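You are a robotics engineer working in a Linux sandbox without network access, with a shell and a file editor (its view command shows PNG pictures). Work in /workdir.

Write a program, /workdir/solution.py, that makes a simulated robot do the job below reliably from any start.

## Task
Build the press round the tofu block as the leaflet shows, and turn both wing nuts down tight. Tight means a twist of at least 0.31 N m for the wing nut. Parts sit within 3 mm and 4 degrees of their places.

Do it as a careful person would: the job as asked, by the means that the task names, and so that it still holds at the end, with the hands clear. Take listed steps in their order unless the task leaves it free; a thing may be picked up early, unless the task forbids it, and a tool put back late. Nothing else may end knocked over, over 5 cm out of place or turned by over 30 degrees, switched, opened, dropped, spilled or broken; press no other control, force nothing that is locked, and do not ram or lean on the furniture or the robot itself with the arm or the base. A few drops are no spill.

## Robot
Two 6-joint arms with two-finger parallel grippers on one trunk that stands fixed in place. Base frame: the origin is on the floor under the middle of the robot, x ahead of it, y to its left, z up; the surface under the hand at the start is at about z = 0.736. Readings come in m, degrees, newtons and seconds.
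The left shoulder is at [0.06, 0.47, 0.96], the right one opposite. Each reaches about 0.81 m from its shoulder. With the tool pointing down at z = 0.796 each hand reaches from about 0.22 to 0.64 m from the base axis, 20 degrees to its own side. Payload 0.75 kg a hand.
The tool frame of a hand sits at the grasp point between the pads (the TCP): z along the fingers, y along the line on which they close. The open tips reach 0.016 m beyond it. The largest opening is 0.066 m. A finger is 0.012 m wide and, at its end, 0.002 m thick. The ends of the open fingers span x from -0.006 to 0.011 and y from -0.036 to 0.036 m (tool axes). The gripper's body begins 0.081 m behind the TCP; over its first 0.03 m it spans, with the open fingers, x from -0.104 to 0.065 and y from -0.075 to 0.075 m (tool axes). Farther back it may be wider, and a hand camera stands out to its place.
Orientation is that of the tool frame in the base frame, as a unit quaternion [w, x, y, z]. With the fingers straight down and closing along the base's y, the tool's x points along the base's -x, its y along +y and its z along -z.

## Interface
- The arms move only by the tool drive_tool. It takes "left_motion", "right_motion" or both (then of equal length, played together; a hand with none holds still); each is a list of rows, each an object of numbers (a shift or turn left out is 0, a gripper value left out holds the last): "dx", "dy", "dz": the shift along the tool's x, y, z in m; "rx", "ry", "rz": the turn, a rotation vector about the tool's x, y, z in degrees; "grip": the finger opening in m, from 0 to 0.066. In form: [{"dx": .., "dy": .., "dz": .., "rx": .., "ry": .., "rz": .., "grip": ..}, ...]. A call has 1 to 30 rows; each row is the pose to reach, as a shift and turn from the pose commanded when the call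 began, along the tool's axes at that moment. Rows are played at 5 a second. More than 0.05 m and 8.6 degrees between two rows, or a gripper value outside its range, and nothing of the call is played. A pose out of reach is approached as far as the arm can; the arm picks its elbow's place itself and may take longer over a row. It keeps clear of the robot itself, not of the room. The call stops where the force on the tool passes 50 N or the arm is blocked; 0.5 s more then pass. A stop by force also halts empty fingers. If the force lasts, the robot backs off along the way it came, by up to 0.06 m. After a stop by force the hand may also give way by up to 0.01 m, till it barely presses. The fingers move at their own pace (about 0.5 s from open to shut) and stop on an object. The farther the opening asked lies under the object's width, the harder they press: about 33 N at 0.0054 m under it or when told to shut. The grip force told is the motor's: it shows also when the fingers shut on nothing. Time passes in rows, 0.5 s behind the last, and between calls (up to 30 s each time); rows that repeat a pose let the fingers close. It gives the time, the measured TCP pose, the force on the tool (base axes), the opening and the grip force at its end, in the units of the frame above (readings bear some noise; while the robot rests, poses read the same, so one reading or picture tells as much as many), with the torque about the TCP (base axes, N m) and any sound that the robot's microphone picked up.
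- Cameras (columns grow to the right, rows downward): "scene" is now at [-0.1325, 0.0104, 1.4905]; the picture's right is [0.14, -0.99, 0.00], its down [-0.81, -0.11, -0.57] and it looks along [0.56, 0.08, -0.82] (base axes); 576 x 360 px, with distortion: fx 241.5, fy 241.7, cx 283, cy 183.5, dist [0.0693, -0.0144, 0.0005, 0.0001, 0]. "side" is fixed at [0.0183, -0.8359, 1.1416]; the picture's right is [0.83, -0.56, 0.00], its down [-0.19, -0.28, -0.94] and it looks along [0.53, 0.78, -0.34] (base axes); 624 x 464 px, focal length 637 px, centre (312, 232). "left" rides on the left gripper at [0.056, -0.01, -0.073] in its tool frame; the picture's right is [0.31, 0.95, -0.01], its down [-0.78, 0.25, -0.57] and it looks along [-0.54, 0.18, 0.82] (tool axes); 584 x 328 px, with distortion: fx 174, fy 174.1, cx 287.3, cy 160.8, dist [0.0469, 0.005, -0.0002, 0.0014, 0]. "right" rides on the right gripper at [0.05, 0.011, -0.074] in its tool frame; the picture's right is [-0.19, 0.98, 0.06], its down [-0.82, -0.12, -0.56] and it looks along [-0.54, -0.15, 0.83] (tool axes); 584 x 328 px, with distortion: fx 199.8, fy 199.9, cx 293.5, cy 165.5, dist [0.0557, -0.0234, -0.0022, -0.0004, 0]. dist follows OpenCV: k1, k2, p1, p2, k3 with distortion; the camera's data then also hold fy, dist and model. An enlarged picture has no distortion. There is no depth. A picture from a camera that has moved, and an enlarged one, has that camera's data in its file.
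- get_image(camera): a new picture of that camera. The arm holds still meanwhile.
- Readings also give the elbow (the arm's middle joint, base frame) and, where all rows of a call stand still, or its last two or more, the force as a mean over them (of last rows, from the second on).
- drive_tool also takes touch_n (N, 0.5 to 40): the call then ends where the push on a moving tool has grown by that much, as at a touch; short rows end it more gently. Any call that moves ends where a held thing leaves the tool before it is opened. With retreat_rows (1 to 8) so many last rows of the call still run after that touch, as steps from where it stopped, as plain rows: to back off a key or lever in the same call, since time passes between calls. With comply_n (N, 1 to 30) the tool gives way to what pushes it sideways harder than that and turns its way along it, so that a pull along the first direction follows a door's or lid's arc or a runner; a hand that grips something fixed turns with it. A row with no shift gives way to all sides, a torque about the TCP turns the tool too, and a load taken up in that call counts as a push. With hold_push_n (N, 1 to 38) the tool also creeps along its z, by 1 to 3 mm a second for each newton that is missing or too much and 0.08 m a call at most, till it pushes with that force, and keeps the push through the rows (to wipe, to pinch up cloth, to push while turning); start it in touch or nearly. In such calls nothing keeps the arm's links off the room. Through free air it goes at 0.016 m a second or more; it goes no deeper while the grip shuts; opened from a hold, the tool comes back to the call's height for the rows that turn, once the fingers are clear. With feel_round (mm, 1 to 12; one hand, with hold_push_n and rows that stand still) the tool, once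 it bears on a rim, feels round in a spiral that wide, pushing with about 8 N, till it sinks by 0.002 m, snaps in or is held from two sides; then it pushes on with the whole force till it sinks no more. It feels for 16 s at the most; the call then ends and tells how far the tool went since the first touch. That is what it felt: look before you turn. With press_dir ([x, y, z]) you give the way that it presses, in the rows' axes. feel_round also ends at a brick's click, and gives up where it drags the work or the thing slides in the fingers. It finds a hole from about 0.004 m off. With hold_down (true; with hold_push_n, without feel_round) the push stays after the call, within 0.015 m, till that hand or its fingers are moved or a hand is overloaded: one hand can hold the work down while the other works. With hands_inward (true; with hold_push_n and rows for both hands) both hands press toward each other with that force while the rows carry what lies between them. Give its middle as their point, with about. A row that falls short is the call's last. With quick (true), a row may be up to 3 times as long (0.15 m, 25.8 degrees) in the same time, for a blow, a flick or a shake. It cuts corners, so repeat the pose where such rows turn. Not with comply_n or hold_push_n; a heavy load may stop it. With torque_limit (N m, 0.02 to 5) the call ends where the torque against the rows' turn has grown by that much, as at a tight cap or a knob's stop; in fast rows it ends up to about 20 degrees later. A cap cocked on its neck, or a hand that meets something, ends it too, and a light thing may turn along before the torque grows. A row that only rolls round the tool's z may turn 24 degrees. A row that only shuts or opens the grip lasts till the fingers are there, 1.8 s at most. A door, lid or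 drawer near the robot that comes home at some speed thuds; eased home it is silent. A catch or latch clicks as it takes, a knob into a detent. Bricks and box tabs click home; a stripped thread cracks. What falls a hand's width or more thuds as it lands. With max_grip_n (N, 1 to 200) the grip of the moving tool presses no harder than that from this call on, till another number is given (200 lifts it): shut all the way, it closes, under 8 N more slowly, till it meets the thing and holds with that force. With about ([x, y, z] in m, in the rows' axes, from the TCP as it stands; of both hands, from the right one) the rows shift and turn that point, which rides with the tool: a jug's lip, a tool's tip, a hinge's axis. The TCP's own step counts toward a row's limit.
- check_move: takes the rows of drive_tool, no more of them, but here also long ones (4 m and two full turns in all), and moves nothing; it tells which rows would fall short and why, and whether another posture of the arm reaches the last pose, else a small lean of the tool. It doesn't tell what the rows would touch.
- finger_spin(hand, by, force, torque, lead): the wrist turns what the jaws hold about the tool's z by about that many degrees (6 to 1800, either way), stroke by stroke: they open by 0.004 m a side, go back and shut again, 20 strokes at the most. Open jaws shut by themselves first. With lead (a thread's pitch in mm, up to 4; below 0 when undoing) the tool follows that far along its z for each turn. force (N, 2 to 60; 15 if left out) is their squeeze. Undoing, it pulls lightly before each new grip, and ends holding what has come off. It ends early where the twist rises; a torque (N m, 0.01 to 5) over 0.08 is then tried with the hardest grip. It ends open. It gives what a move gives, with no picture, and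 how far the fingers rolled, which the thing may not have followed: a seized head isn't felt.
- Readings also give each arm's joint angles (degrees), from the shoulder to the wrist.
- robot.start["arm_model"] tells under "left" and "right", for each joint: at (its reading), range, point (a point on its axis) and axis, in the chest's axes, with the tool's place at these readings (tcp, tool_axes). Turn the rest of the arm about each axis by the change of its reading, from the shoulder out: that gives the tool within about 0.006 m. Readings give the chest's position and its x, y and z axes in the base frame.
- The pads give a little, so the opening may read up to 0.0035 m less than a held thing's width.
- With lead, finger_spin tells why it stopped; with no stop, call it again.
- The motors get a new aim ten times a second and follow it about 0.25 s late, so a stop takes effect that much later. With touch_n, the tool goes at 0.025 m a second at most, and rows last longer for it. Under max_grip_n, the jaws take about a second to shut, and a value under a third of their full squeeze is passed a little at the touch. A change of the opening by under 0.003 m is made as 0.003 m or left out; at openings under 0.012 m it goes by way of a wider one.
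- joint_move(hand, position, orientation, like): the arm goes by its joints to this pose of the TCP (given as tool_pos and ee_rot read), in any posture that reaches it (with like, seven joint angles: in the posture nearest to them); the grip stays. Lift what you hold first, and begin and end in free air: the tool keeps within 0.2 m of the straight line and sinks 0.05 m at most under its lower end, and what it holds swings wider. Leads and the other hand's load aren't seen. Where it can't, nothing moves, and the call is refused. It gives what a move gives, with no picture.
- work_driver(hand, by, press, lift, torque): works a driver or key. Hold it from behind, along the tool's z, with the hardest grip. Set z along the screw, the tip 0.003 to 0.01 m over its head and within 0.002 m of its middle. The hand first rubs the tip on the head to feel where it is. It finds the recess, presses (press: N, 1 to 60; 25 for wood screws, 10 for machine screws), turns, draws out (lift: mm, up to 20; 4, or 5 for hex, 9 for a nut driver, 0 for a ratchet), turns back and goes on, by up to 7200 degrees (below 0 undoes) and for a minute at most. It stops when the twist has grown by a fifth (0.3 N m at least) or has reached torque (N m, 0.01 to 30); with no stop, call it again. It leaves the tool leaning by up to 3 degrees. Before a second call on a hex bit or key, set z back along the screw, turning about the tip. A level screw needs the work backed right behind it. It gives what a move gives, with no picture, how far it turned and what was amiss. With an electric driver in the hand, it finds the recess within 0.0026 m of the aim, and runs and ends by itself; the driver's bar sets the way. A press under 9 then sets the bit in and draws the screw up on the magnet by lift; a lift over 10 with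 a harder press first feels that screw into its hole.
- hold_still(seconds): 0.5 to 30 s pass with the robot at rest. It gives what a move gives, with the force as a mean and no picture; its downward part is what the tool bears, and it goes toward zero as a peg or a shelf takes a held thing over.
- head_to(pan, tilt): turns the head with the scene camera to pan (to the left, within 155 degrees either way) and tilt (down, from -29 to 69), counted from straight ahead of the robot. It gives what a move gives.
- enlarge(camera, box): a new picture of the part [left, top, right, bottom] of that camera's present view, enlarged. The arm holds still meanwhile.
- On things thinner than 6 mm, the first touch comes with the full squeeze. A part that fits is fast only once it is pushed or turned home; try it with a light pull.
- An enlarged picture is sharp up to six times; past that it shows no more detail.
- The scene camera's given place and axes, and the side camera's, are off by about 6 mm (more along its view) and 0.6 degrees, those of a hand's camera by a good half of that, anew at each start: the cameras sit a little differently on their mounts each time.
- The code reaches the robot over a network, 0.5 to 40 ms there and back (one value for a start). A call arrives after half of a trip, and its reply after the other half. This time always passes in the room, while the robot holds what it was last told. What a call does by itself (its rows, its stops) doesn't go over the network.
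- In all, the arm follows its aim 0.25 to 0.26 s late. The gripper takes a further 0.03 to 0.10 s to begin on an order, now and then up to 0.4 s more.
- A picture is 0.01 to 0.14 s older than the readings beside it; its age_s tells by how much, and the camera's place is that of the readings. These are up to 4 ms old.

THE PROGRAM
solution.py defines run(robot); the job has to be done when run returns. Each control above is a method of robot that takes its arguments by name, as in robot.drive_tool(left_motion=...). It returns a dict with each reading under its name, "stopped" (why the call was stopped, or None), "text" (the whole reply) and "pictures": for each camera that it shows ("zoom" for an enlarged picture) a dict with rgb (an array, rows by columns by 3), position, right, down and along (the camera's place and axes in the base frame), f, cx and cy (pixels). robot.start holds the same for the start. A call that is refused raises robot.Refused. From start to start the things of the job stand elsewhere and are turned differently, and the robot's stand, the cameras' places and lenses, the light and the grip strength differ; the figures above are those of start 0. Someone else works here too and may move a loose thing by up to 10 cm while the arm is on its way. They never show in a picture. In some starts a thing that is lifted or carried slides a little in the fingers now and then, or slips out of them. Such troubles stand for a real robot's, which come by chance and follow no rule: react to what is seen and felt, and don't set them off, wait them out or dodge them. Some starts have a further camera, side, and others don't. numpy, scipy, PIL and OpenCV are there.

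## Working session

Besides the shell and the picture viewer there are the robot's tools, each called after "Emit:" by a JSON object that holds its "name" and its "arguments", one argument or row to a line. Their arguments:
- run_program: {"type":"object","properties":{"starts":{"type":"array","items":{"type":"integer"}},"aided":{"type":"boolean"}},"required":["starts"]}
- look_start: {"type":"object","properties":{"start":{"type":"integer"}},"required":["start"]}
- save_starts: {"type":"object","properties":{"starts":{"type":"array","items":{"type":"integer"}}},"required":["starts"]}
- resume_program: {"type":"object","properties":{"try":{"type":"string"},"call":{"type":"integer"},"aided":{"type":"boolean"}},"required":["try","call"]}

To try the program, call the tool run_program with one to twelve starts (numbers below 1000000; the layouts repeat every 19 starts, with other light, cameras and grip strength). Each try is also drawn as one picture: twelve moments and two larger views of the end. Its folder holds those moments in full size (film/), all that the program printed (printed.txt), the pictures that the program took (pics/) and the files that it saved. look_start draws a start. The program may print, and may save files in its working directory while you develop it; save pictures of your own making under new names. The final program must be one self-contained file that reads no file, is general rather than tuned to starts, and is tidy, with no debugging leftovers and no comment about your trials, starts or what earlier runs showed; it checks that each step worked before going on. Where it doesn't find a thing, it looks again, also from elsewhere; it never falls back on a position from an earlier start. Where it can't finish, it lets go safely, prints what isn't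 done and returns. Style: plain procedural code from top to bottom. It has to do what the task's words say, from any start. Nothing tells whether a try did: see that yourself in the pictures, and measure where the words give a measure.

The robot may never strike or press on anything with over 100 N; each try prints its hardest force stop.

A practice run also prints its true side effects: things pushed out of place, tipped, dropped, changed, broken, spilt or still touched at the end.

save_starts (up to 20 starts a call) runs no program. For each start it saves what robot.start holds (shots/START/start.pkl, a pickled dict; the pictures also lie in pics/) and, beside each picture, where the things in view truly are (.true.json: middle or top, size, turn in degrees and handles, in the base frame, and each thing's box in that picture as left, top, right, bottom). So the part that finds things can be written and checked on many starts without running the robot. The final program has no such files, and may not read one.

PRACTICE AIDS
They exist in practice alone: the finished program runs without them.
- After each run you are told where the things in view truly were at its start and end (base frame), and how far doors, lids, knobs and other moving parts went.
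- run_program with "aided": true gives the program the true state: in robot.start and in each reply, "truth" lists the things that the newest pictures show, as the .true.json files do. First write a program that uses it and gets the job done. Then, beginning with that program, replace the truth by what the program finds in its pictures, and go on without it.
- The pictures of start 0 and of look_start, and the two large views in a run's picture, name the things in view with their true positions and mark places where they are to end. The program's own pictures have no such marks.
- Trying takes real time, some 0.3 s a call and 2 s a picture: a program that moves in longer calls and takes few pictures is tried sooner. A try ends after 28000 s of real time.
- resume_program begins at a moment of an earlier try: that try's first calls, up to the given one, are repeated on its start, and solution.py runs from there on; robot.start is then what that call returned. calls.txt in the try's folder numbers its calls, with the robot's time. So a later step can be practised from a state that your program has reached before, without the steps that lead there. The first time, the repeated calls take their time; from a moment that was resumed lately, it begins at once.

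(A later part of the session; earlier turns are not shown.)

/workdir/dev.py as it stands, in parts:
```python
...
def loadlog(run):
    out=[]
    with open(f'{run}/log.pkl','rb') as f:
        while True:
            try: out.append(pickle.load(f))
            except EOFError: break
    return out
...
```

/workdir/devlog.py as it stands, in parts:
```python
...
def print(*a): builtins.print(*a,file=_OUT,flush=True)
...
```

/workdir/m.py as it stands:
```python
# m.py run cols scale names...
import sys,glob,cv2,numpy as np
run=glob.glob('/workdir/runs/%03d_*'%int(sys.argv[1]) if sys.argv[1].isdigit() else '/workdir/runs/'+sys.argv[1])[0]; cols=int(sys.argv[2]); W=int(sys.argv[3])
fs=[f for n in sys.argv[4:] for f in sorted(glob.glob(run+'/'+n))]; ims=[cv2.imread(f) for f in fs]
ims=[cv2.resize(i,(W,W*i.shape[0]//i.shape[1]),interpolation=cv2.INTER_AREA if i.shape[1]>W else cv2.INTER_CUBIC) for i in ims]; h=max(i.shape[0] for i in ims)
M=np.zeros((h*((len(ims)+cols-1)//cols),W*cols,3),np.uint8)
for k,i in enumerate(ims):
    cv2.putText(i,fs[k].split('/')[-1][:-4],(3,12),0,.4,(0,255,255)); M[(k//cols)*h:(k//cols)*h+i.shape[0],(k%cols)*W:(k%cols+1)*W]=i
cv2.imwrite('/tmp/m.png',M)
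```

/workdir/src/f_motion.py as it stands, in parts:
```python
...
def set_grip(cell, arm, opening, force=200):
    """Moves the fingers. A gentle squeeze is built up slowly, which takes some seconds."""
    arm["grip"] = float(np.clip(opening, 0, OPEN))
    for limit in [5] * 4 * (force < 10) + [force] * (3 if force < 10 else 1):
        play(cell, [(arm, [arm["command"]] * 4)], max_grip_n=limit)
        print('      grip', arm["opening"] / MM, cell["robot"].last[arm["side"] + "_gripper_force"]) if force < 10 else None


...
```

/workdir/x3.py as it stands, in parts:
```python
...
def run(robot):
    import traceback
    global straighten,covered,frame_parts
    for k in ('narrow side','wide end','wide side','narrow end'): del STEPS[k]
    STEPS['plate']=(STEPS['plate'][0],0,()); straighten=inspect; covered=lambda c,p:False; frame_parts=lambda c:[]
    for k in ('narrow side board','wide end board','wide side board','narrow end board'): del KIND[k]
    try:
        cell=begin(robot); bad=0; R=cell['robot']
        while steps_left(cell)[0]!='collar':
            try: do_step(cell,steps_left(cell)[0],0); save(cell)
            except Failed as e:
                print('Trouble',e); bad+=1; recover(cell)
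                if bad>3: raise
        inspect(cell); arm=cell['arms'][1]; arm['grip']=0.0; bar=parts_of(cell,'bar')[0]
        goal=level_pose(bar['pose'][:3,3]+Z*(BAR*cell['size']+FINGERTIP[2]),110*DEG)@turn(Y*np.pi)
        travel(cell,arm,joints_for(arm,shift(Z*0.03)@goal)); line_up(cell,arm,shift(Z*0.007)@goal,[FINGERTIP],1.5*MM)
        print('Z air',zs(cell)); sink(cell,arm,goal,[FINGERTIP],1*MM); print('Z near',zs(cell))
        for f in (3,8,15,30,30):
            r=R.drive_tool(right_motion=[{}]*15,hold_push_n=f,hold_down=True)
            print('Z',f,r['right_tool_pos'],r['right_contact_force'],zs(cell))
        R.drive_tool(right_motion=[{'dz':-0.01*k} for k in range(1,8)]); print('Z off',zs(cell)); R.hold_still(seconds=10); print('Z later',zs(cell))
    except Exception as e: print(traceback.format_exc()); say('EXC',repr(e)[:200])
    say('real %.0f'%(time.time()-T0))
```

```bash
cd /workdir && for s in 035_start96 035_start134 035_start118 035_start137 037_start23 035_start141; do grep 'twirl' runs/$s/out.txt | tr -d '*' | awk '{a=a sprintf(" %.2f",$3+1.25*$6/360); b=b sprintf(" %.2f",$4+1.25*$7/360)} END {print a; print b}' | cut -c1-110; done; cat src/i_steps.py
```

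```text
 9.47 9.33 9.30 9.30 9.23 9.23 9.28 9.28 9.13 9.13 9.22 9.22 9.06 9.06 9.05 9.05 8.99 8.99 8.95 8.95
 8.79 8.79 8.79 8.65 8.65 8.54 8.54 8.42 8.42 8.40 8.40 8.30 8.30 8.23 8.23 8.23 8.23 8.18 8.18 8.13
 9.74 9.43 9.40 9.40 9.37 9.37 9.21 9.21 9.10 9.10 8.99 8.99 8.93 8.93 8.84 8.84 8.84 8.84 8.78 8.78
 8.94 8.94 8.94 8.78 8.78 8.66 8.66 8.58 8.58 8.43 8.43 8.14 8.14 8.29 8.29 8.22 8.22 8.19 8.19 8.01
 9.29 9.02 8.99 8.99 8.99 8.99 8.83 8.70 8.70 8.70 8.67 8.59 8.59 8.59 8.53 8.46 8.46 8.46
 7.70 7.70 7.70 7.70 7.66 7.64 7.64 7.64 7.64 7.56 7.56 7.56 7.46 7.42 7.42 7.42 7.36 7.37
 8.09 7.99 7.90 7.90 7.90 7.81 7.79 7.79 7.76 7.76 7.76 7.70 7.73 7.73 7.64 7.64 7.60
 7.77 7.77 7.77 7.76 7.65 7.65 7.65 7.43 7.43 7.42 7.32 7.32 7.32 7.26 7.26 7.12 7.12
 7.77 7.81 7.90 7.90 7.82 7.82 7.81 7.81 7.81 7.69 7.69 7.83 7.73 7.73 7.73 7.69 7.69 7.58 7.58
 7.73 7.73 7.73 7.81 7.81 7.90 7.90 7.85 7.88 7.88 7.87 7.87 7.87 7.79 7.81 7.81 7.83 7.83 7.80
 7.11 7.07 7.01 7.01 6.94 6.94 6.84 6.84 6.60 6.60 6.60 6.56 6.56 6.56
 6.13 6.13 6.13 6.22 6.22 6.42 6.42 6.55 6.55 6.61 6.60 6.60 6.60 6.58
# ---------------------------------------------------------------- taking a part and setting it down

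def grip_force(part):
    return 9 if part["kind"] == "tofu" else 200


def part_ends(part):
    return np.array([-X, X]) * 0.8 * part["shape"]["corners"][:, 0].max()


def load_ends(arm):
    return carry_points(arm["hold"], part_ends(arm["held"]))


def see_load(cell, arm, factor=1):
    """Sees how the load sits in the fingers now; factor widens the search. Tells whether it was seen.

    How far off a small part is hardly shows, so it is taken to slide mainly along the fingers.
    """
    part, tool = arm["held"], hand_pose(arm)
    if part["kind"] == "tofu":
        part["shape"] = finished(tofu_shape(np.clip(arm["opening"] / cell["size"], 40, 50)), cell["size"])
    part["pose"] = tool @ arm["hold"]
    sideways = 1.5 * MM if part["shape"]["span"] > 0.03 else 0.25 * MM * factor
    spread = factor * np.r_[sideways, 0.5 * MM, 1.5 * MM, 1 * DEG, 2.5 * DEG, 0.7 * DEG]
    seen = arm["opening"] > 1.5 * MM and look(cell, arm, part, spread, tool[:3, :3], carry_points(tool, Z * 0.012))
    arm["hold"] = inverse(hand_pose(arm)) @ part["pose"]
    return seen


def look_at_lying(cell, arm, part):
    """Sees where a part lies. Its turn doesn't show if it is round, and is then left as it was."""
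    before, shape = dict(part), part["shape"]
    spread, axes = np.r_[3 * MM, 3 * MM, 0, 0, 0, 3 * DEG], part["pose"][:3, :3]
    if axes[2, 2] < 1 - 1e-9:
        spread = np.r_[1, 1, 1, 1 / shape["top"], 1 / shape["span"], 1 / shape["span"]] * 1.5 * MM
    if not look(cell, arm, part, spread, axes):
        raise Failed(f"the {part['kind']} is not where it was")
    if part["kind"] == "collar":
        part["pose"] = part["pose"] @ turn(Z * yaw_of(inverse(part["pose"]) @ before["pose"]))
    if length(centre_of(part) - centre_of(before)) > 0.01:
        raise Failed(f"the {part['kind']} has been moved")


def close_round(cell, arm, part, grip, force):
    """Comes down from above the part and shuts the fingers on it."""
    goal, tips = part["pose"] @ grip["pose"], FINGERTIP + np.array([-Y, Y]) * grip["opening"] / 2
    for tolerance in (2.8 * MM, 4 * MM):
        line_up(cell, arm, shift(Z * min(grip["depth"] + 8 * MM, HOVER - 3 * MM)) @ goal, tips, 1.5 * MM)
        step_to(cell, arm, shift(Z * 5 * MM) @ goal, tips)
        sink(cell, arm, goal, tips, 1.2 * MM)
        centre(cell, arm, goal, tips, 1.2 * MM, 0.5)
        miss = difference(hand_pose(arm), goal)
        if length(miss[:3]) < tolerance:
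            break
    else:
        raise Failed(f"the fingers did not get round the {part['kind']}")
    set_grip(cell, arm, 0, force)
    print('   pick miss', miss / U6, 'opening', arm["opening"] / MM, 'of', grip["width"] / MM)
    if arm["opening"] < 0.8 * grip["width"] - 4 * MM:
        raise Failed(f"the fingers missed the {part['kind']}")
    arm.update(held=part, hold=inverse(hand_pose(arm)) @ part["pose"], taken_from=part["pose"])


def take_hold(cell, arm, part, grip, force):
    park(cell, arm)
    arm["grip"], cell["last grips"] = grip["opening"], [(part, grip["pose"])]
    travel(cell, arm, joints_for(arm, shift(Z * HOVER) @ part["pose"] @ grip["pose"]))
    look_at_lying(cell, arm, part)
    if not len(pick_options(cell, arm, part, subset(grip, None))["cost"]):
        raise Failed(f"the {part['kind']} has shifted")
    close_round(cell, arm, part, grip, force)


def check_load(cell, arm, factor=1):
    """Looks at the load, and fails if it has slid so far that the fingers barely have it."""
    if not see_load(cell, arm, factor):
        raise Failed(f"the {arm['held']['kind']} is not seen in the fingers")
    if carry_points(arm["taken_from"] @ inverse(arm["hold"]), FINGERTIP)[2] > arm["shallowest"]:
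        raise Failed(f"the {arm['held']['kind']} has slid in the fingers")


def pick_up(cell, arm, part, grip):
    take_hold(cell, arm, part, grip, grip_force(part))
    arm["hold"] = inverse(grip["settled"]) @ grip["pose"] @ arm["hold"]
    arm["shallowest"] = carry_points(part["pose"] @ grip["pose"], FINGERTIP)[2] + 0.5 * grip["depth"] + 2 * MM
    rise(cell, arm)
    forget_error(arm, LOCAL, 3)
    check_load(cell, arm, 2)


def let_go(cell, arm, hover=HOVER):
    """Stops pressing, opens the fingers as far as there is room, and draws them off along their faces."""
    part, pose = arm["held"], hand_pose(arm)
    slack = np.minimum(arm["command"], arm["joints"] + leads(arm, arm["joints"]).mean(0))
    play(cell, [(arm, [np.where(np.arange(6) == 1, slack, arm["command"])])])
    if part:
        part.update(pose=pose @ arm["hold"], shape=cell["shapes"].get(part["kind"], part["shape"]))
    openings = np.clip(arm["opening"] + np.r_[9, 26, 16, 12, 7] * MM, 0.013, OPEN)
    set_grip(cell, arm, openings[room_costs(arm, np.array([pose] * 5), openings, obstacles(cell), 0.012).argmin()])
    arm["held"] = None
    print('      opened', arm['opening'] / MM)
    move_straight(cell, arm, shift(hover * (Z - pose[2, 1] * pose[:3, 1])) @ pose, 5 * MM)
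    forget_error(arm, LOCAL, 3)


def set_down(cell, arm, spot):
    travel(cell, arm, np.clip(joints_for(arm, shift(Z * HOVER) @ spot @ inverse(arm["hold"])), LOWEST, HIGHEST))
    see_load(cell, arm, 2)
    goal, ends = spot @ inverse(arm["hold"]), load_ends(arm)
    line_up(cell, arm, shift(Z * 8 * MM) @ goal, ends, 2 * MM)
    sink(cell, arm, goal, ends, 0)
    let_go(cell, arm)


def free_spot(cell, arm, near):
    """Where to leave the load near that pose, the tofu on its dish, and whether it comes to stand there."""
    part, tool, best = arm["held"], inverse(arm["hold"]), (np.inf, arm["taken_from"], False)
    rests, extras = rest_options(arm, part, tool[None], np.array([arm["opening"]]), 65)
    for (extra, rest), yaw in itertools.product(sorted(zip(extras[:, 0], rests), key=lambda pair: pair[0]), (0, np.pi)):
        if extra + 2 < best[0]:
            part["pose"] = level_pose(np.r_[near[:2, 3], 0], yaw_of(near) + yaw) @ rest
            on_dish = [dish["pose"] @ level_pose(Z * (DISH_FLOOR * MM - TABLE), yaw) @ rest
                       for dish in parts_of(cell, "dish") if part["kind"] == "tofu"]
            spots = np.reshape(on_dish + list(free_motions(cell, [part]) @ part["pose"]), (-1, 4, 4))
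            costs = extra + hand_costs(arm, spots @ tool, arm["opening"] + 0.01, obstacles(cell, part), 7 * MM)
            costs[1:] += 20 * len(on_dish)
            costs += np.linalg.norm((spots - near)[:, :2, ::3], axis=1) @ [0.3, 3] * (10 if near[2, 2] > 0.9 else 1)
            best = min([best] + [(cost, spot, extra < 10) for cost, spot in zip(costs, spots)], key=lambda one: one[0])
    print('   spot', best[0], best[2], (best[1][:3, 3] - Z * TABLE) / MM, Rotation.from_matrix(best[1][:3, :3]).as_euler('ZYX') / DEG)
    return best[1:]


def put_away(cell, arm, near):
    part = arm["held"]
    spot, stands = free_spot(cell, arm, near)
    set_down(cell, arm, spot)
    if stands:
        spot = level_pose(np.r_[spot[:2, 3], lowest(part["shape"], spot)], yaw_of(spot))
    part["pose"] = shift((centre_of(part) - centre_of(dict(part, pose=spot))) * [1, 1, 0]) @ spot


def stage(cell, plan):
    """Slides or carries a part to another spot on the table."""
    arm, part, grip, spot = plan["arm"], plan["part"], plan["grip"], plan["spot"]
    if plan["slide"]:
        take_hold(cell, arm, part, grip, min(grip_force(part), 20))
        part.setdefault("home", part["pose"])
        offsets = [inverse(part["pose"]) @ other["pose"] for other in plan["group"]]
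        follow(cell, [(arm, joints_for(arm, shift(Z * MM) @ plan["tools"]))], 6 * MM, False)
        let_go(cell, arm)
        set_poses(plan["group"], twist(difference(spot, part["pose"]) * [1, 1, 0, 0, 0, 1], spot[:3, 3]) @ spot @ offsets)
    else:
        pick_up(cell, arm, part, grip)
        put_away(cell, arm, spot)
    review(cell)


def press_on(cell, arm, part, tool):
    """Presses the shut fingertips on the part, in that pose of the tool."""
    park(cell, arm)
    arm["grip"], touch = 0.0, inverse(part["pose"]) @ tool
    cell["last grips"] = [(part, touch)]
    travel(cell, arm, joints_for(arm, shift(Z * 0.015) @ tool))
    look_at_lying(cell, arm, part)
    goal = part["pose"] @ touch
    line_up(cell, arm, shift(Z * 7 * MM) @ goal, [FINGERTIP], 1.5 * MM)
    sink(cell, arm, goal, [FINGERTIP], -2 * MM)
    step_to(cell, arm, hand_pose(arm), [FINGERTIP], False, 0.027 * length((goal[:3, 3] - arm["shoulder"])[:2]) ** 2)
    print('   pressing', difference(goal, hand_pose(arm)) / U6, cell['robot'].last[arm['side'] + '_contact_force'])


def drag(cell, plan):
    arm, part = plan["arm"], plan["part"]
    press_on(cell, arm, part, plan["tool"])
    path = straight_path(arm, plan["drag"] @ hand_pose(arm))
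    follow(cell, [(arm, path + np.eye(6)[1] * 1.2 * DEG)], 4 * MM, False)
    part["pose"] = plan["drag"] @ part["pose"]
    rise(cell, arm)
    review(cell)
```

```bash
cd /workdir && export PYTHONPATH=$PYTHONPATH:/workdir && python - <<'E'
from dev import *
for n,k,r in loadlog('runs/037_start153'):
    if r['n']>=88:
        t=[t for t in r.get('truth') or [] if t['name']=='tofu block']
        print(r['n'],n,r.get('time'),r.get('right_tool_pos'),r.get('right_width'),r.get('right_contact_force'),t[0]['foot_top_z'] if t else '')
E
grep -h 'Trouble' runs/03[0-7]*/out.txt | sed 's/row [0-9]*//; s/(.* hand)//' | cut -c1-90 | sed 's/Trouble:* //; s/\.$//' | sort | uniq -c | sort -rn | head -40; ls -d runs/03[0-7]* | wc -l
```

```text
88 drive_tool 196.5 [0.5277, -0.1344, 0.7788] 0.0505 [1.4, -0.8, -0.5] [0.751, 0.796]
89 drive_tool 197.9 [0.5275, -0.1345, 0.7789] 0.0459 [-6.0, -3.6, 0.2] [0.752, 0.795]
90 drive_tool 199.2 [0.5263, -0.1349, 0.7791] 0.0456 [-7.8, -3.6, 0.8] [0.752, 0.795]
91 drive_tool 200.5 [0.5263, -0.1349, 0.7791] 0.0456 [-7.4, -4.0, 0.1] [0.752, 0.795]
92 drive_tool 202.9 [0.5237, -0.1372, 0.8057] 0.0456 [0.3, -0.3, -9.9] [0.752, 0.796]
93 get_image None None None None [0.752, 0.796]
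94 enlarge None None None None [0.752, 0.796]
95 drive_tool 204.6 [0.5237, -0.1371, 0.8057] 0.0456 [0.6, 1.4, -9.4] [0.752, 0.796]
96 drive_tool 205.9 [0.5237, -0.1371, 0.8057] 0.0456 [-0.1, 0.4, -9.3] [0.752, 0.796]
97 drive_tool 207.3 [0.5237, -0.1371, 0.8057] 0.0456 [-0.1, 0.4, -9.6] [0.752, 0.796]
98 drive_tool 208.6 [0.5237, -0.1371, 0.8057] 0.0456 [-0.5, -0.3, -9.7] [0.752, 0.796]
99 drive_tool 210.0 [0.5237, -0.1371, 0.8057] 0.0456 [0.2, -0.3, -10.0] [0.752, 0.796]
100 drive_tool 211.3 [0.5237, -0.1371, 0.8057] 0.0456 [1.4, 0.0, -9.5] [0.752, 0.796]
101 drive_tool 212.6 [0.5237, -0.1371, 0.8057] 0.0456 [1.2, -0.7, -9.6] [0.752, 0.796]
102 drive_tool 214.8 [0.5286, -0.1368, 0.8366] 0.0286 [2.5, 1.3, 0.3] [0.752, 0.795]
103 joint_move 215.5 [0.5275, -0.1373, 0.8368] 0.0175 [-3.5, -2.3, -0.2] [0.752, 0.795]
104 joint_move 216.3 [0.5288, -0.137, 0.8374] 0.0051 [0.7, 0.6, -2.1] [0.752, 0.795]
     12 stopped in  : the held thing left the tool; the commanded pose is now the measure
      6 the press is not where it was
      6 the narend is not where it was
      6 no nut is found where a hand can take it
      5 the nut is not where it was
      5 the bar has been moved
      4 the wide end does not go into its place
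      4 the narend sits badly in the fingers
      4 stopped in  : the held thing left the tool; the commanded pose is now the measured
      3 the narside sits badly in the fingers
      3 the narside is not where it was
      3 the narside has been moved
      3 the fingers did not get round the dish
      3 the bar is not where it was
      2 the wide side sits badly in the fingers
      2 the fingers did not get round the bar
      2 the bar has shifted
      2 no narside is found where a hand can take it
      1 the tofu has slid in the fingers
      1 the nuts don't get tight
      1 the nut is not seen in the fingers
      1 the nut does not go into its place
      1 the narside has left its place
      1 the narside does not sit down in its place
      1 the fingers missed a nut's wings
      1 the fingers did not get round the wide side
      1 the fingers did not get round the tofu
      1 the fingers did not get round the nut
      1 the fingers did not get round the collar
      1 the dish is not where it was
      1 the dish has shifted
      1 the dish has been moved
      1 the collar sits badly in the fingers
      1 the collar is not where it was
      1 the collar has been moved
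      1 the collar does not go into its place
      1 built 2 real 1413 the wide end does not go into its place. Trouble: the narside h
      1 built 15 real 8772 the wide end does not go into its place. Trouble: the nuts don
      1 built 15 real 4176 stopped in  : the held thing left the tool;  Trouble: the coll
      1 built 15 real 4063 stopped in  : the held thing left the tool; t The press is bui
73
```

```bash
cd /workdir && export PYTHONPATH=$PYTHONPATH:/workdir && python - <<'E'
from dev import *
for run in sorted(glob.glob('runs/03[57]_*')):
    LL=loadlog(run); i=[i for i,(n,k,r) in enumerate(LL) if k.get('max_grip_n')==9][2]; s='right' if 'right_motion' in LL[i][1] else 'left'
    f=lambda j:LL[j][2][s+'_contact_force']; t=lambda j:[t for t in LL[j][2].get('truth') or [] if t['name']=='tofu block'][0]
    print(run[5:].replace('_start','/'),f(i-3),f(i),f(i+1),LL[i][2][s+'_width'],LL[i][2][s+'_gripper_force'],'hand %.0f tofu %.0f'%((LL[i+1][2][s+'_tool_pos'][2]-LL[i][2][s+'_tool_pos'][2])*1e3,(t(i+2)['centre'][2]-t(i)['centre'][2])*1e3))
E
python m.py 037_start153 2 600 'look094_*'
```

```text
035/102 [-2.3, -1.0, 2.7] [-7.8, -3.7, 1.2] [0.7, 0.3, -5.9] 0.0432 6.7 hand 34 tofu 34
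035/118 [3.7, 2.3, 0.6] [-5.0, -2.9, 1.8] [1.3, 0.6, -6.2] 0.0439 7.6 hand 33 tofu 33
035/133 [-0.8, 0.3, 0.8] [2.1, 1.7, 3.6] [0.4, 0.3, -5.7] 0.0435 5.9 hand 33 tofu 33
035/134 [-4.0, -2.6, -0.4] [-4.6, -2.5, 1.2] [0.3, 0.1, -4.6] 0.0451 7.1 hand 37 tofu 37
035/135 [4.0, 3.1, 2.1] [0.2, -0.1, 0.8] [3.3, 2.8, -6.8] 0.0402 7.4 hand 36 tofu 36
035/136 [2.4, -1.5, -0.9] [2.1, -1.6, 0.3] [1.7, -1.8, -8.8] 0.0433 6.6 hand 29 tofu 28
035/137 [1.1, 0.4, 1.0] [-0.1, 0.3, 1.5] [0.2, 0.3, -6.2] 0.0451 5.6 hand 30 tofu 29
035/138 [-4.1, -2.6, 0.1] [2.7, 2.1, 0.3] [1.6, 1.4, -7.1] 0.0427 7.0 hand 32 tofu 32
035/139 [-1.7, -1.2, 0.6] [-1.4, -1.4, 1.5] [2.8, 2.2, -5.2] 0.0414 7.3 hand 34 tofu 35
035/140 [5.5, 4.3, 0.5] [-3.8, -3.1, -0.6] [0.0, 0.5, -6.0] 0.0438 6.4 hand 37 tofu 37
035/141 [-1.6, 1.0, 1.2] [-5.2, 4.7, 1.1] [7.9, -5.8, -5.6] 0.0426 5.7 hand 36 tofu 37
035/96 [4.8, 2.7, 2.6] [2.1, 2.6, 1.7] [0.4, 0.4, -5.7] 0.0452 6.8 hand 36 tofu 36
037/1 [2.6, 2.0, 2.3] [3.0, 2.2, 3.5] [0.1, -0.2, -4.6] 0.0452 7.1 hand 37 tofu 37
037/133 [-3.2, -1.0, 2.3] [-2.7, -2.6, 2.0] [1.9, 1.3, -5.9] 0.043 7.6 hand 34 tofu 33
037/134 [-0.4, -0.1, -0.1] [-4.5, -1.3, 1.4] [-0.1, 0.6, -4.5] 0.0451 7.7 hand 37 tofu 36
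037/153 [1.4, -0.8, -0.5] [-7.4, -4.0, 0.1] [0.3, -0.3, -9.9] 0.0456 6.6 hand 27 tofu 0
037/23 [1.4, 0.7, 2.2] [1.1, -0.4, 2.0] [1.5, 1.8, -6.2] 0.0449 6.2 hand 34 tofu 34
037/39 [0.3, -0.5, 2.1] [4.2, 3.8, 2.9] [0.2, -0.2, -7.0] 0.0461 5.9 hand 34 tofu 34
037/58 [0.0, -1.0, 0.1] [-0.1, -0.9, 0.8] [-0.1, 0.8, -5.6] 0.0451 7.5 hand 36 tofu 36
037/62 [-1.9, -1.7, 1.8] [-1.8, -2.1, 1.6] [0.3, 1.6, -6.2] 0.0429 5.5 hand 33 tofu 34
037/77 [-4.1, -2.9, 0.6] [5.7, 3.1, 5.0] [0.7, 1.2, -6.6] 0.0461 6.0 hand 37 tofu 37
037/96 [-3.7, -2.8, 2.0] [-4.2, -2.7, 2.2] [-0.8, 0.9, -5.4] 0.0452 6.8 hand 35 tofu 35
```

View /tmp/m.png

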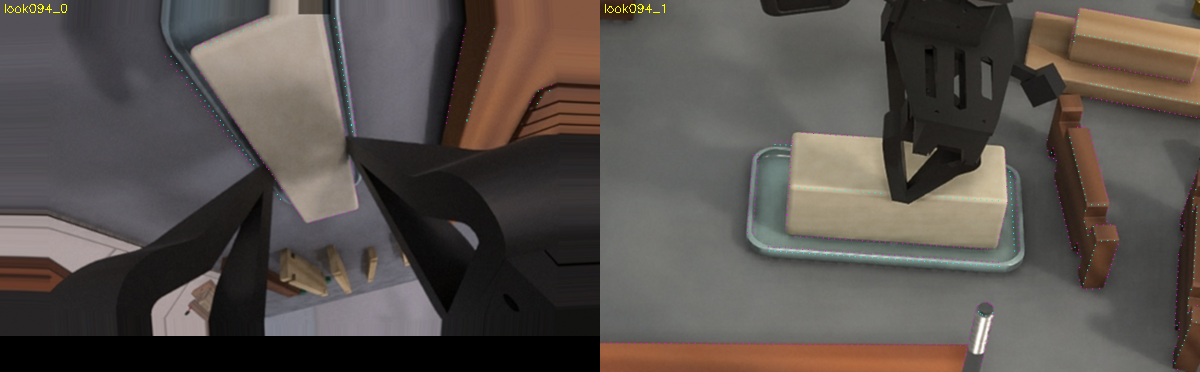

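```bash
cd /workdir && for d in runs/035_*; do echo ${d:14} $(grep 'INSPECT t\|ADJUST' $d/out.txt | sed 's/\[/ /; s/\]/ /' | awk '/ADJ/{printf "A%s ",substr($2,1,1); next} {n++; if (n%2==1 && n<14) printf "(%s %s %s) ",$4,$5,$6}'); done; export PYTHONPATH=$PYTHONPATH:/workdir; python - <<'E'
import re
from dev import *
z=lambda t:(t['foot_top_z'][0]+t['foot_top_z'][1]+t['centre'][2])/3*1e3
for run in sorted(glob.glob('runs/035_*')):
    L={r['n']:r for n,kw,r in loadlog(run)}; D=[]
    for l in open(run+'/out.txt'):
        m=re.match(r'\s+\[(\d+)\] look',l)
        if m: n=int(m[1])
        if l.startswith('  STROKE') and 'twirl' in l:
            w=l.split(); T=[t for t in L[n].get('truth') or [] if t['name']=='wing nut']
            if len(T)==2: D.append(((int(w[5])+int(w[6]))/720,np.mean([z(t) for t in T])))
    if len(D)>4: print('%.3f:%.3f'%(pickle.load(open(glob.glob(run+'/cell*')[0],'rb'))['size']*1e3,-np.polyfit(*np.array(D).T,1)[0]),end=' ')
E
```

```text
102 (0.7 0.6 0.1) (0.4 0.6 0.1) (0.5 0.6 0.1) (0.3 0.5 0.2) (0.3 0.6 0.1) (0.6 0.5 0.1) (0.9 0.4 0.1)
118 (-0.5 -0.3 -0.) (-0.5 -0.4 -0.1) (-0.7 -0.3 -0.1) (-0.6 -0.4 -0.) (-0.8 -0.3 0.) (-0.7 -0.4 0.) (-0.3 -0.2 -0.)
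133 (0. -0.5 -0.2) (-0. -0.5 -0.2) An (-0.3 -0.5 -0.2) An (-0. -0.6 -0.5) An (-0.2 -0.5 -0.2) (-0.4 -0.6 -0.3) (-0.5 -0.5 -0.1)
134 (-1.7 -0.6 0.5) At (-0.1 -0.3 0.5) (-0.6 -0.2 0.8) An An (-0.4 -0.2 0.6) (-0.6 -0.2 0.6) (-0.6 -0.2 0.5) (-0.6 -0.2 0.5)
135 (-0.8 0.1 -0.1) An (-0.7 0. -0.2) (-0.9 0. -0.6) An (-0.2 0. -0.4) (-1.3 0. -0.1) (-1.3 0.1 -0.1) (-1.3 0.1 -0.1)
136 (-1. -1.1 0.) An (-0.9 -1.1 0.1) (-1. -1. 0.) (-1. -1.1 0.1) (-1.2 -1. 0.1) (-1.1 -1. 0.1) (-0.9 -1. 0.2)
137 (-0. 0.9 0.5) (-0.3 0.9 0.4) An (-0.2 1. 0.5) An (-0.1 1.1 0.5) (-0.3 1.1 0.6) (-0.4 1.1 0.5) (-0.3 1.1 0.6)
138 (-0.6 0.2 0.3) (-0.1 0.2 0.2) An (-0.7 0.2 0.2) (-0.7 0.1 0.4) (-1. 0.2 0.3)
139 (-0.5 -0.9 0.2) (0.2 -0.9 0.2) (-0.6 -0.8 0.3) An An (-0.7 -0.9 0.1) (-0.2 -0.9 0.3) (-0.8 -0.9 0.3) (-0.8 -0.9 0.3)
140 (0.2 0. -0.1) (-0.1 0. -0.2) (-0.1 0.1 -0.2) (-0.1 0.1 -0.2) (-0.3 0.2 -0.) (-0.3 0.1 -0.) (-0.2 0.2 -0.1)
141 (0.2 -0.7 0.3) (-0. -0.7 0.4) An (-0. -0.7 0.3) (0.2 -0.7 0.3) (-0.3 -0.6 0.4) (-0.1 -0.7 0.4) (0.1 -0.8 0.3)
96 (-0.1 -0.3 -0.1) (-0.5 -0.3 -0.2) (-0.4 -0.3 -0.1) (-0.6 -0.3 -0.1) (-0.6 -0.3 -0.1) (-0.4 -0.2 0.) (-0.3 -0.1 0.1)
1.036:1.326 1.052:1.327 1.031:1.193 1.082:1.372 0.963:1.167 1.026:1.261 1.054:1.316 0.997:1.255 1.035:1.324 1.000:1.308 1.082:1.379 
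```

```bash
cd /workdir && export PYTHONPATH=$PYTHONPATH:/workdir; cat > tt.py <<'E'
# tt.py glob name : true offset of a part over the steps (mean over samples), base axes
import re,sys
from dev import *
for run in sorted(glob.glob('runs/'+sys.argv[1])):
    marks=[]; n=0
    for l in open(run+'/out.txt'):
        m=re.match(r'\s+\[(\d+)\] look',l)
        if m: n=int(m[1])
        w=l.split()
        if 'PLACED' in l and w[1] in('plate','bar','collar'): marks.append((n,w[1][0]))
        if 'PLACED narrow end' in l: marks.append((n,'ne'))
        if 'PLACED wide side' in l: marks=[(n,'ws')]
        if 'PULL' in l: marks.append((n,'n'))
        if 'STROKE' in l: k=sum(x[1] in 'w.' for x in marks); marks.append((n,'T' if 'tips' in l else 'w' if k%6==5 else '.'))
    marks=[m for m in marks if m[1]!='.']+[(1e9,'end')]; S=[]
    for nm,k,r in loadlog(run):
        T={t['name']:t for t in r.get('truth') or []}
        if 'press base' in T and sys.argv[2] in T:
            d=(np.array(T[sys.argv[2]]['centre'])-T['press base']['centre'])*1e3; S.append((r['n'],d[1],-d[0]))
    S=np.array(S)
    print(run[14:],*['%s(%.1f %.1f)'%(b[1],*S[(S[:,0]>a[0])&(S[:,0]<=b[0]),1:].mean(0)) for a,b in zip(marks,marks[1:]) if ((S[:,0]>a[0])&(S[:,0]<=b[0])).any()])
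E
python tt.py '035*' 'tofu block' | sed 's/-0\.0/0/g; s/\.0//g'
```

```text
102 ne(1 0) ne(1 0) p(1 -0.1) b(1 -1) c(1 -1) c(1 -1) n(0.6 -1.2) n(0.2 -1.1) w(0 -1) w(0.6 -1) w(1 -1) T(1 -1) T(0.8 -1) T(1 -1) T(1 -1.6) end(0.4 -1.2)
118 ne(0 1) ne(0 1) p(0 1.1) b(0 2) c(0 2) c(0 2) n(0 2) n(0 2) w(0 2) w(0 2) w(0 2) T(0 2) T(0 2) T(0 2) T(0 2) T(0 2.7) end(0 2)
133 ne(-1 0) ne(-1 0) p(-1 0) b(-1 0) c(-1 0) c(-1 0) n(-0.8 0.1) n(-0.1 0) w(-1 0) w(-0.8 -0.3) T(-0.9 -0.7) T(-0.3 -0.6) T(-0.1 -0.9) T(-0.5 -0.8) T(-1 -0.9) T(-1 -0.4) T(-0.4 -0.1) T(-0.3 0) end(-0.1 -0.9)
134 ne(0 0) ne(0 0) p(0 0.2) b(0 1) c(0 1) c(0 1) n(0 0.9) n(0 1) w(0 0) w(0 0) w(0 0) T(0 0) T(0 0) T(0 0.1) T(0 0) T(-0.6 -0.1) T(-1 -0.5) T(-0.7 -0.7) T(-0.1 -0.2) end(-0.2 0)
135 ne(0 1) ne(0 1) p(0 1) b(0 1) c(0 1) c(0 1) n(0 1) n(0.3 1) n(0 1.1) w(0 2) w(0 2) T(0 2) T(0 1.9) T(0.1 1.4) T(0 1) end(0.1 1.7)
136 ne(-1 1) ne(-1 1) p(-1 1) b(-1 1) c(-1 1) c(-1 1) n(-1 1) n(-1 1) w(-1 1) w(-1 1) w(-1 1) w(-1 1) T(-1 1) T(-1.1 0.5) T(-1.2 0.5) T(-1.6 1) T(-2 1) end(-2 1)
137 ne(1 0) ne(1 0) p(1 0.2) b(1 2) c(1 2) c(1 2) n(0.8 2) n(0.9 1.9) w(1 1.9) w(1 1.6) T(1 1.1) T(1 1) T(0.5 1) T(0.9 1.9) end(1 1.2)
138 ne(0 1) ne(0 1) p(0 0.9) end(0 0)
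139 ne(-1 1) ne(-1 1) p(-1 0.8) b(-1 0) c(-1 0) c(-1 0) n(-0.5 0) n(0 0) w(0 0) w(0 0) w(0 0) T(0 0) T(0 0) T(0 0) T(0 0.1) T(-0.5 0) end(-0.1 0)
140 ne(0 0) ne(0 0) p(0 0) b(0.1 0) c(1 0) c(1 0) n(0.9 0.2) n(0.2 1) w(1 1) w(1 1) w(0.8 0.4) T(1 0.9) T(0.2 1) T(0.7 0.3) T(0.2 0.8) T(0 1) T(0 1) end(-0.1 0.7)
141 ne(0 0) ne(0 0) p(0 0) b(0 0) c(0 0) c(0 0) n(-0.1 0) n(-1 0) w(-1 0) w(-1 0) T(-1 0) T(-1 0) T(-1 -0.6) T(-1 -0.3) T(-1 0) end(-0.9 -0.7)
96 ne(0 0) ne(0 0) p(0 0) b(0 0) c(0 0) c(0 0) n(0 0) n(-0.1 0) w(0 0) w(-0.7 0) w(-1 0) T(-1 0) T(-1 0) T(-0.5 0) T(0 0) T(-0.6 0) T(-1.6 0) end(-1 0)
```

```bash
cd /workdir && for s in 137 118 102 134; do echo == $s; grep -B22 'PLACED plate' runs/035_start$s/out.txt | sed 's/views.*hand//; s/  */ /g; s/\. / /g; s/\[ /[/g' | cut -c1-100 | tail -17 | tr '\n' ';'; echo; done
```

```text
== 137
 sink 13.2 [0.2 -0.3 12 -0.6 -0.1 -0.1]; sink 10.8 [0.7 0.1 10 -0.6 -0.2 -0.1]; sink 8.6 [-2 -1 6.2 -0.9 0.4 0.2]; centre [-1.7 -0.9 6.2 -0.9 0.4 0.2] 2.6; centre [0.4 0.7 6.6 -0.4 -0 -0.2] 0.9; sink 4.2 [-0.8 -0.4 2.9 -0.8 0.1 0.4]; sink 1.6 [-0.2 0.8 1 -0.5 0.2 -0.1]; sink -0.6 [0.5 1.5 0.3 -0.2 0.1 -0.4]; [577] look plate m 0.89/243 [-0 0 0.1 0 -0 -0 ] moved [-0.1 -0.2 0.1 0.2 -0.2 -0.3]; centre [0.2 1.2 0.4 0.1 -0.1 -0.8] 1.7; centre [-0.6 -0.6 -1.8 -0.6 -0 -0.4] 1.3; centre [-0.1 -0.5 -1.6 -0.6 -0.4 0.1] 0.9; centre [0.1 -0.5 -2.1 -0.6 -0.4 0.1] 0.9; centre [-0.2 -0 -1.9 -0.4 -0.1 -0.1] 0.4; opened 40.699999999999996; [586] look plate m 0.99/205 [0.3 0.1 0 0 0.1 -0.1] moved [-0.1 1 1.8 0.9 0.3 0.5]; PLACED plate [-0.2 1.1 -0.3 0.5 0.3 0.3];
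== 118
 sink 10.2 [-0.3 -0.4 8.7 -1.1 0.3 0.3]; sink 7.2 [0.5 0.2 7.6 -1 0.2 0.2]; sink 5.0 [0.6 0.8 5.9 -0.9 0.2 0.1]; centre [0.7 0 5.9 -0.9 0.2 -0 ] 0.8; sink 3.3 [0.6 -0.5 3.4 -1.1 0.3 -0 ]; sink 1.1 [1.2 0.4 3.7 -0.8 0.1 -0.1]; sink -1.1 [0.9 0.3 2 -0.9 0.3 -0.1]; sink -3.3 [0.8 0.8 0.9 -0.8 0.2 0 ]; [639] look plate m 0.92/198 [0 -0.1 -0.1 0 -0 -0 ] moved [-0 -0.4 -0.9 0.5 0 -0.4]; centre [0.9 0.3 -0.1 -0.2 0.3 -0.3] 1.1; centre [-0.5 -0.1 -2.6 -0.5 0.7 -0.1] 1.1; centre [-0.3 -0.4 -2.9 -0.7 0.5 0.1] 1.1; centre [0.8 0.3 -2.5 -0.3 0.4 -0.3] 0.9; centre [0.6 0 -2.4 -0.5 0.2 0.2] 0.6; opened 41.300000000000004; [648] look plate m 0.97/207 [-0.1 -0.1 -0.2 0 -0 0.1] moved [-0.2 -0.1 2.2 1.1 0.1 0.2]; PLACED plate [0 -0.1 -0.4 0.7 0.3 0.4];
== 102
 centre [-0.8 -1.2 0.5 -0 0.1 -0.1] 1.5; centre [0 -0.4 0.2 0.2 -0.1 -0.2] 0.4; sink 19.8 [-0.2 -0.7 18.8 -0 0 0 ]; sink 17.6 [-0.5 -1.2 15.6 -0.3 0.2 0 ]; sink 14.6 [-0.2 -0.7 12.3 -0.3 0.3 0.2]; sink 11.3 [-0.6 -0.8 9 -0.5 0.4 0.2]; sink 8.0 [0.2 -1.1 6.5 -0.7 0.3 0.2]; sink 5.6 [1.5 0.6 6.1 -0.2 -0.1 0.2]; sink 3.4 [-0.2 -1.1 2.2 -0.9 0.5 0.2]; centre [-0.5 -0.5 2.2 -0.9 0.5 0.1] 1.4; centre [-0.2 0.3 2.3 -0.7 0.4 0.1] 0.5; sink 0.2 [0.5 -0.1 -0.5 -0.9 0.3 0.1]; [528] look plate m 0.91/231 [0.1 -0 0.1 0 0 0 ] moved [-0.1 -0.1 0.1 1.2 0.9 -0.4]; centre [0.8 -0.5 -0.5 0.3 1.2 -0.3] 0.4; opened 40.9; [533] look plate m 0.99/260 [-0.2 0.2 -0.3 -0.1 0.2 0.1] moved [0.6 -0.2 0.4 0 -1.1 0.2]; PLACED plate [0.9 -0.5 -0 0.4 0.1 -0.1];
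== 134
 sink 19.3 [-0.9 -0.3 18.1 -0.6 0.7 -0 ]; sink 17.0 [-0.6 -0.1 15.9 -0.7 0.6 0.1]; sink 14.7 [0.1 0.6 15.5 -0.5 0.3 0.1]; sink 12.5 [-0.3 0.8 12.4 -0.7 0.4 -0 ]; sink 10.3 [-0.2 0.8 10.3 -0.8 0.4 -0 ]; sink 8.1 [-0.1 0.4 8.2 -1.1 0.4 0.1]; sink 5.9 [0.1 0.4 6.3 -1.2 0.4 0 ]; sink 3.7 [0.1 -0 3.9 -1.1 0.4 -0.1]; centre [-0 -1 3.9 -1.1 0.4 -0.6] 1.7; centre [-0 -0.5 4 -1 0.3 -0.4] 1.1; sink 1.6 [0.7 0.8 1.3 -0.8 0.1 -0.3]; sink -0.6 [0.1 0.2 0.6 -0.9 0.2 -0.1]; [679] look plate m 0.92/206 [0.1 -0 -0.1 0 0 0 ] moved [-0 -0.4 -0.5 0.2 0.1 -0.1]; centre [0.1 -0.2 0 -0.7 0.3 -0.2] 0.7; opened 41.099999999999994; [684] look plate m 0.95/226 [0.2 0.2 0.1 0 0.1 0 ] moved [-0.1 0.4 -0.1 0.9 -0 0.1]; PLACED plate [-0.1 0 -0.2 0.2 0.3 -0.1];
```

```bash
cd /workdir && for d in runs/03[2-7]_*; do grep '  PLATE' $d/out.txt | head -8 | awk 'NF>9{x+=$9;y+=$10;n++} END{if(n) printf "(%.1f %.1f) ",x/n,y/n}'; done; echo; grep -h 'PLACED collar' runs/03[2-7]_*/out.txt | sed 's/\[/ /' | awk '{printf "%.1f\n",sqrt($3*$3+$4*$4)}' | sort -n | tail -12 | tr '\n' ' '; grep -B6 'PLACED bar' runs/035_start137/out.txt | cut -c1-170; export PYTHONPATH=$PYTHONPATH:/workdir; n=$(grep -B1 'PLACED bar' runs/035_start137/out.txt | head -1 | sed 's/.*\[\([0-9]*\)\] look.*/\1/'); python m.py 035_start137 1 1100 "look${n}_*"
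```

```text
(1.1 -0.3) (-1.0 0.1) (0.6 -0.1) (-0.4 -0.3) (-0.5 0.1) (-0.0 0.9) (1.4 -0.6) (1.6 -0.3) (0.1 -0.8) (0.5 0.1) (-1.0 0.4) (0.5 0.2) (0.4 0.2) (-0.3 1.0) (-1.0 -0.4) (-0.7 0.3) (1.1 0.4) (1.0 0.3) (-0.1 0.8) (1.4 0.5) (-0.0 -0.2) (-0.6 -0.8) (1.6 0.6) (0.8 0.0) (1.4 0.2) (-1.1 0.8) (0.2 0.0) (-0.2 -0.4) (-0.3 0.1) (0.2 -1.3) (-0.8 -0.2) (0.4 0.1) (0.8 1.0) (-0.7 -0.3) (0.9 -0.4) (1.6 0.3) (1.2 0.7) (1.3 0.7) (-0.4 0.2) (-0.4 0.9) (-1.4 -0.4) 
1.3 1.3 1.3 1.3 1.3 1.4 1.5 1.6 1.6 1.6 1.8 2.0       sink 8.0 [ 0.4 -0.6  9.  -0.1  0.8 -0.1]
      sink 5.8 [-0.8  1.   3.9  0.6  1.3 -0.1]
      sink 2.8 [ 0.5 -0.6  3.1 -0.1  0.8 -0. ]
      sink 0.6 [-0.8  1.8 -1.7  0.4  1.  -0.1]
      opened 54.8
  [675] look bar m 0.94/273 views 0.95 0.98 hand [ 0.2  0.1 -0.3  0.  -0.1 -0. ] moved [-0.8  0.3  2.6 -1.  -1.8 -0.3]
   PLACED bar [-1.5  1.9  0.9 -0.6 -0.8 -0.4]
```

View /tmp/m.png

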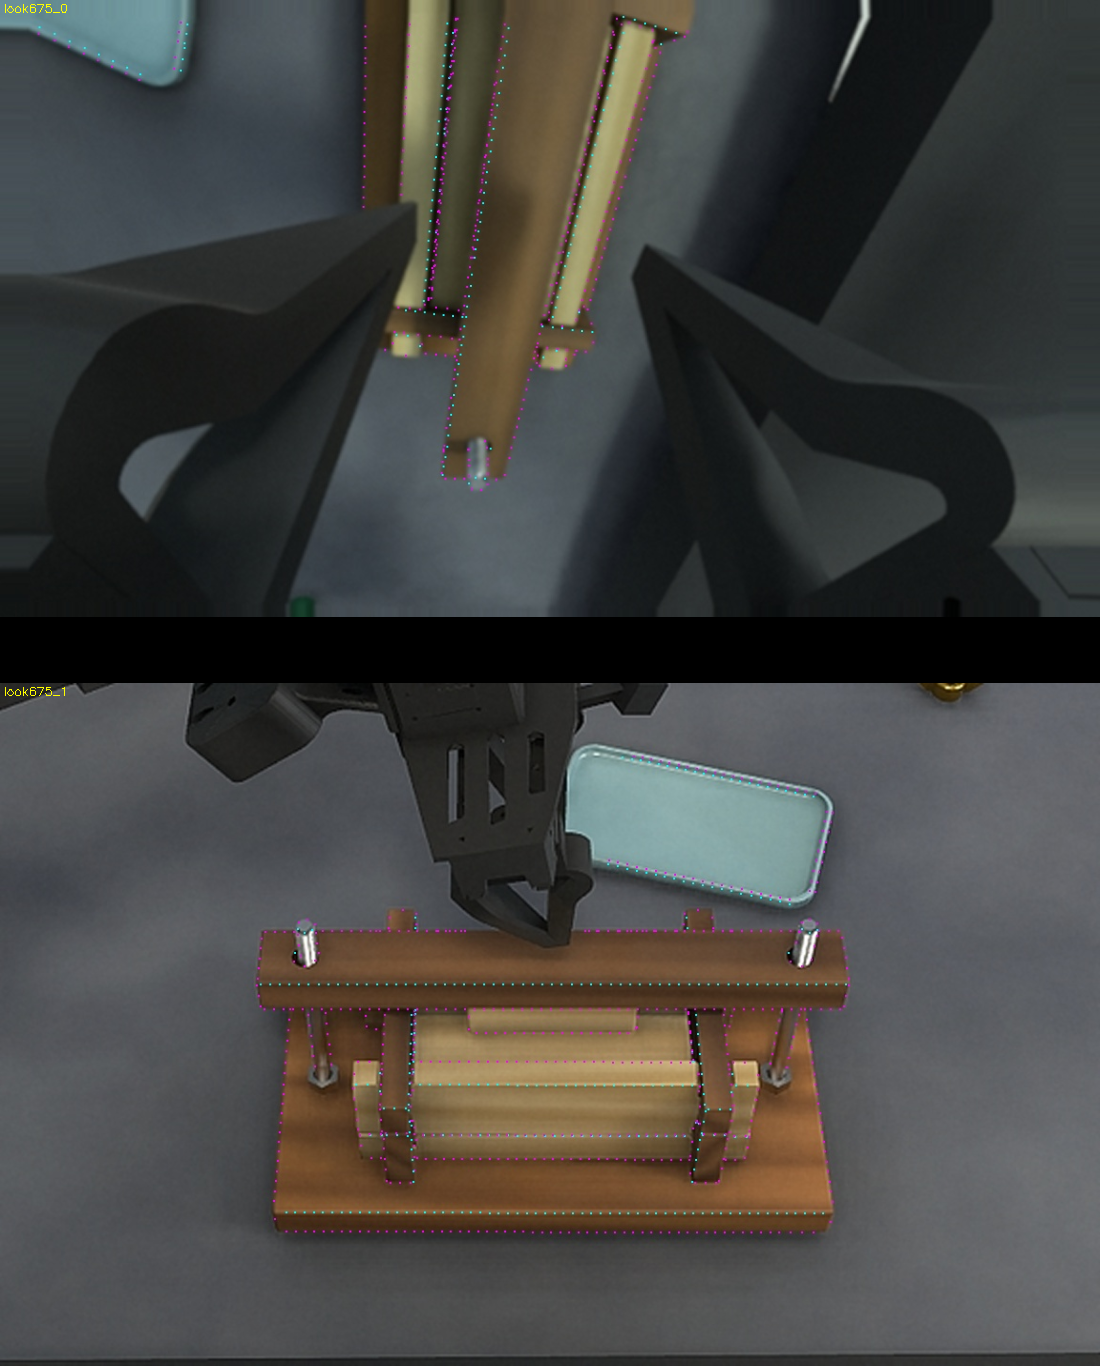

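```bash
cd /workdir && export PYTHONPATH=$PYTHONPATH:/workdir && cat ed.py && grep -n 'grip_force\|force < 10\|PITCH\|"starts"\|starts=' src/*.py | cut -c1-150
```

```text
def sub(f,a,b,n=1):
    import glob
    f=glob.glob('/workdir/src/'+f+'*')[0] if len(f)==1 else f
    s=open(f).read(); assert a in s,(f,a); assert n==0 or s.count(a)==1,(f,a,s.count(a)); open(f,'w').write(s.replace(a,b))
def func(f,name,new):
    import glob,re
    f=glob.glob('/workdir/src/'+f+'*')[0] if len(f)==1 else f
    s=open(f).read(); m=re.search(r'^def %s\(.*?\n(?=\n\n|\n?\Z)'%name,s,re.S|re.M); assert m,(f,name)
    open(f,'w').write(s[:m.start()]+new.strip('\n')+'\n'+s[m.end():] if new else s[:m.start()]+s[m.end()+2:])
src/f_motion.py:132:    for limit in [5] * 4 * (force < 10) + [force] * (3 if force < 10 else 1):
src/f_motion.py:134:        print('      grip', arm["opening"] / MM, cell["robot"].last[arm["side"] + "_gripper_force"]) if force < 10 else None
src/i_steps.py:3:def grip_force(part):
src/i_steps.py:84:    take_hold(cell, arm, part, grip, grip_force(part))
src/i_steps.py:147:        take_hold(cell, arm, part, grip, min(grip_force(part), 20))
src/k_build.py:234:        take_hold(cell, plan["arm"], strays[0], plan["grip"], grip_force(strays[0]))
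src/l_nuts.py:9:PITCH, NEARLY_DOWN = 1.25 * MM, 1.8 * MM
src/l_nuts.py:45:    nut["pose"] = nut["pose"] @ level_pose(-Z * PITCH * angle / (2 * np.pi), -angle)
src/l_nuts.py:63:    nut.update(place=aim["place"], arm=arm, turned=0, starts=[], seated=False, resisted=0)
src/l_nuts.py:126:    play(cell, [(nut["arm"], [nut["arm"]["command"]] * (4 if force < 10 else 1)) for nut in nuts], max_grip_n=force)
src/l_nuts.py:164:    late = np.pi * np.mean(nut["starts"] or [0]) / PITCH
src/l_nuts.py:184:        nut["starts"].append(nut_height(cell, nut) + PITCH * nut["turned"] / (2 * np.pi))
src/n_run.py:49:        set_grip(cell, arm, 0, grip_force(part))
```

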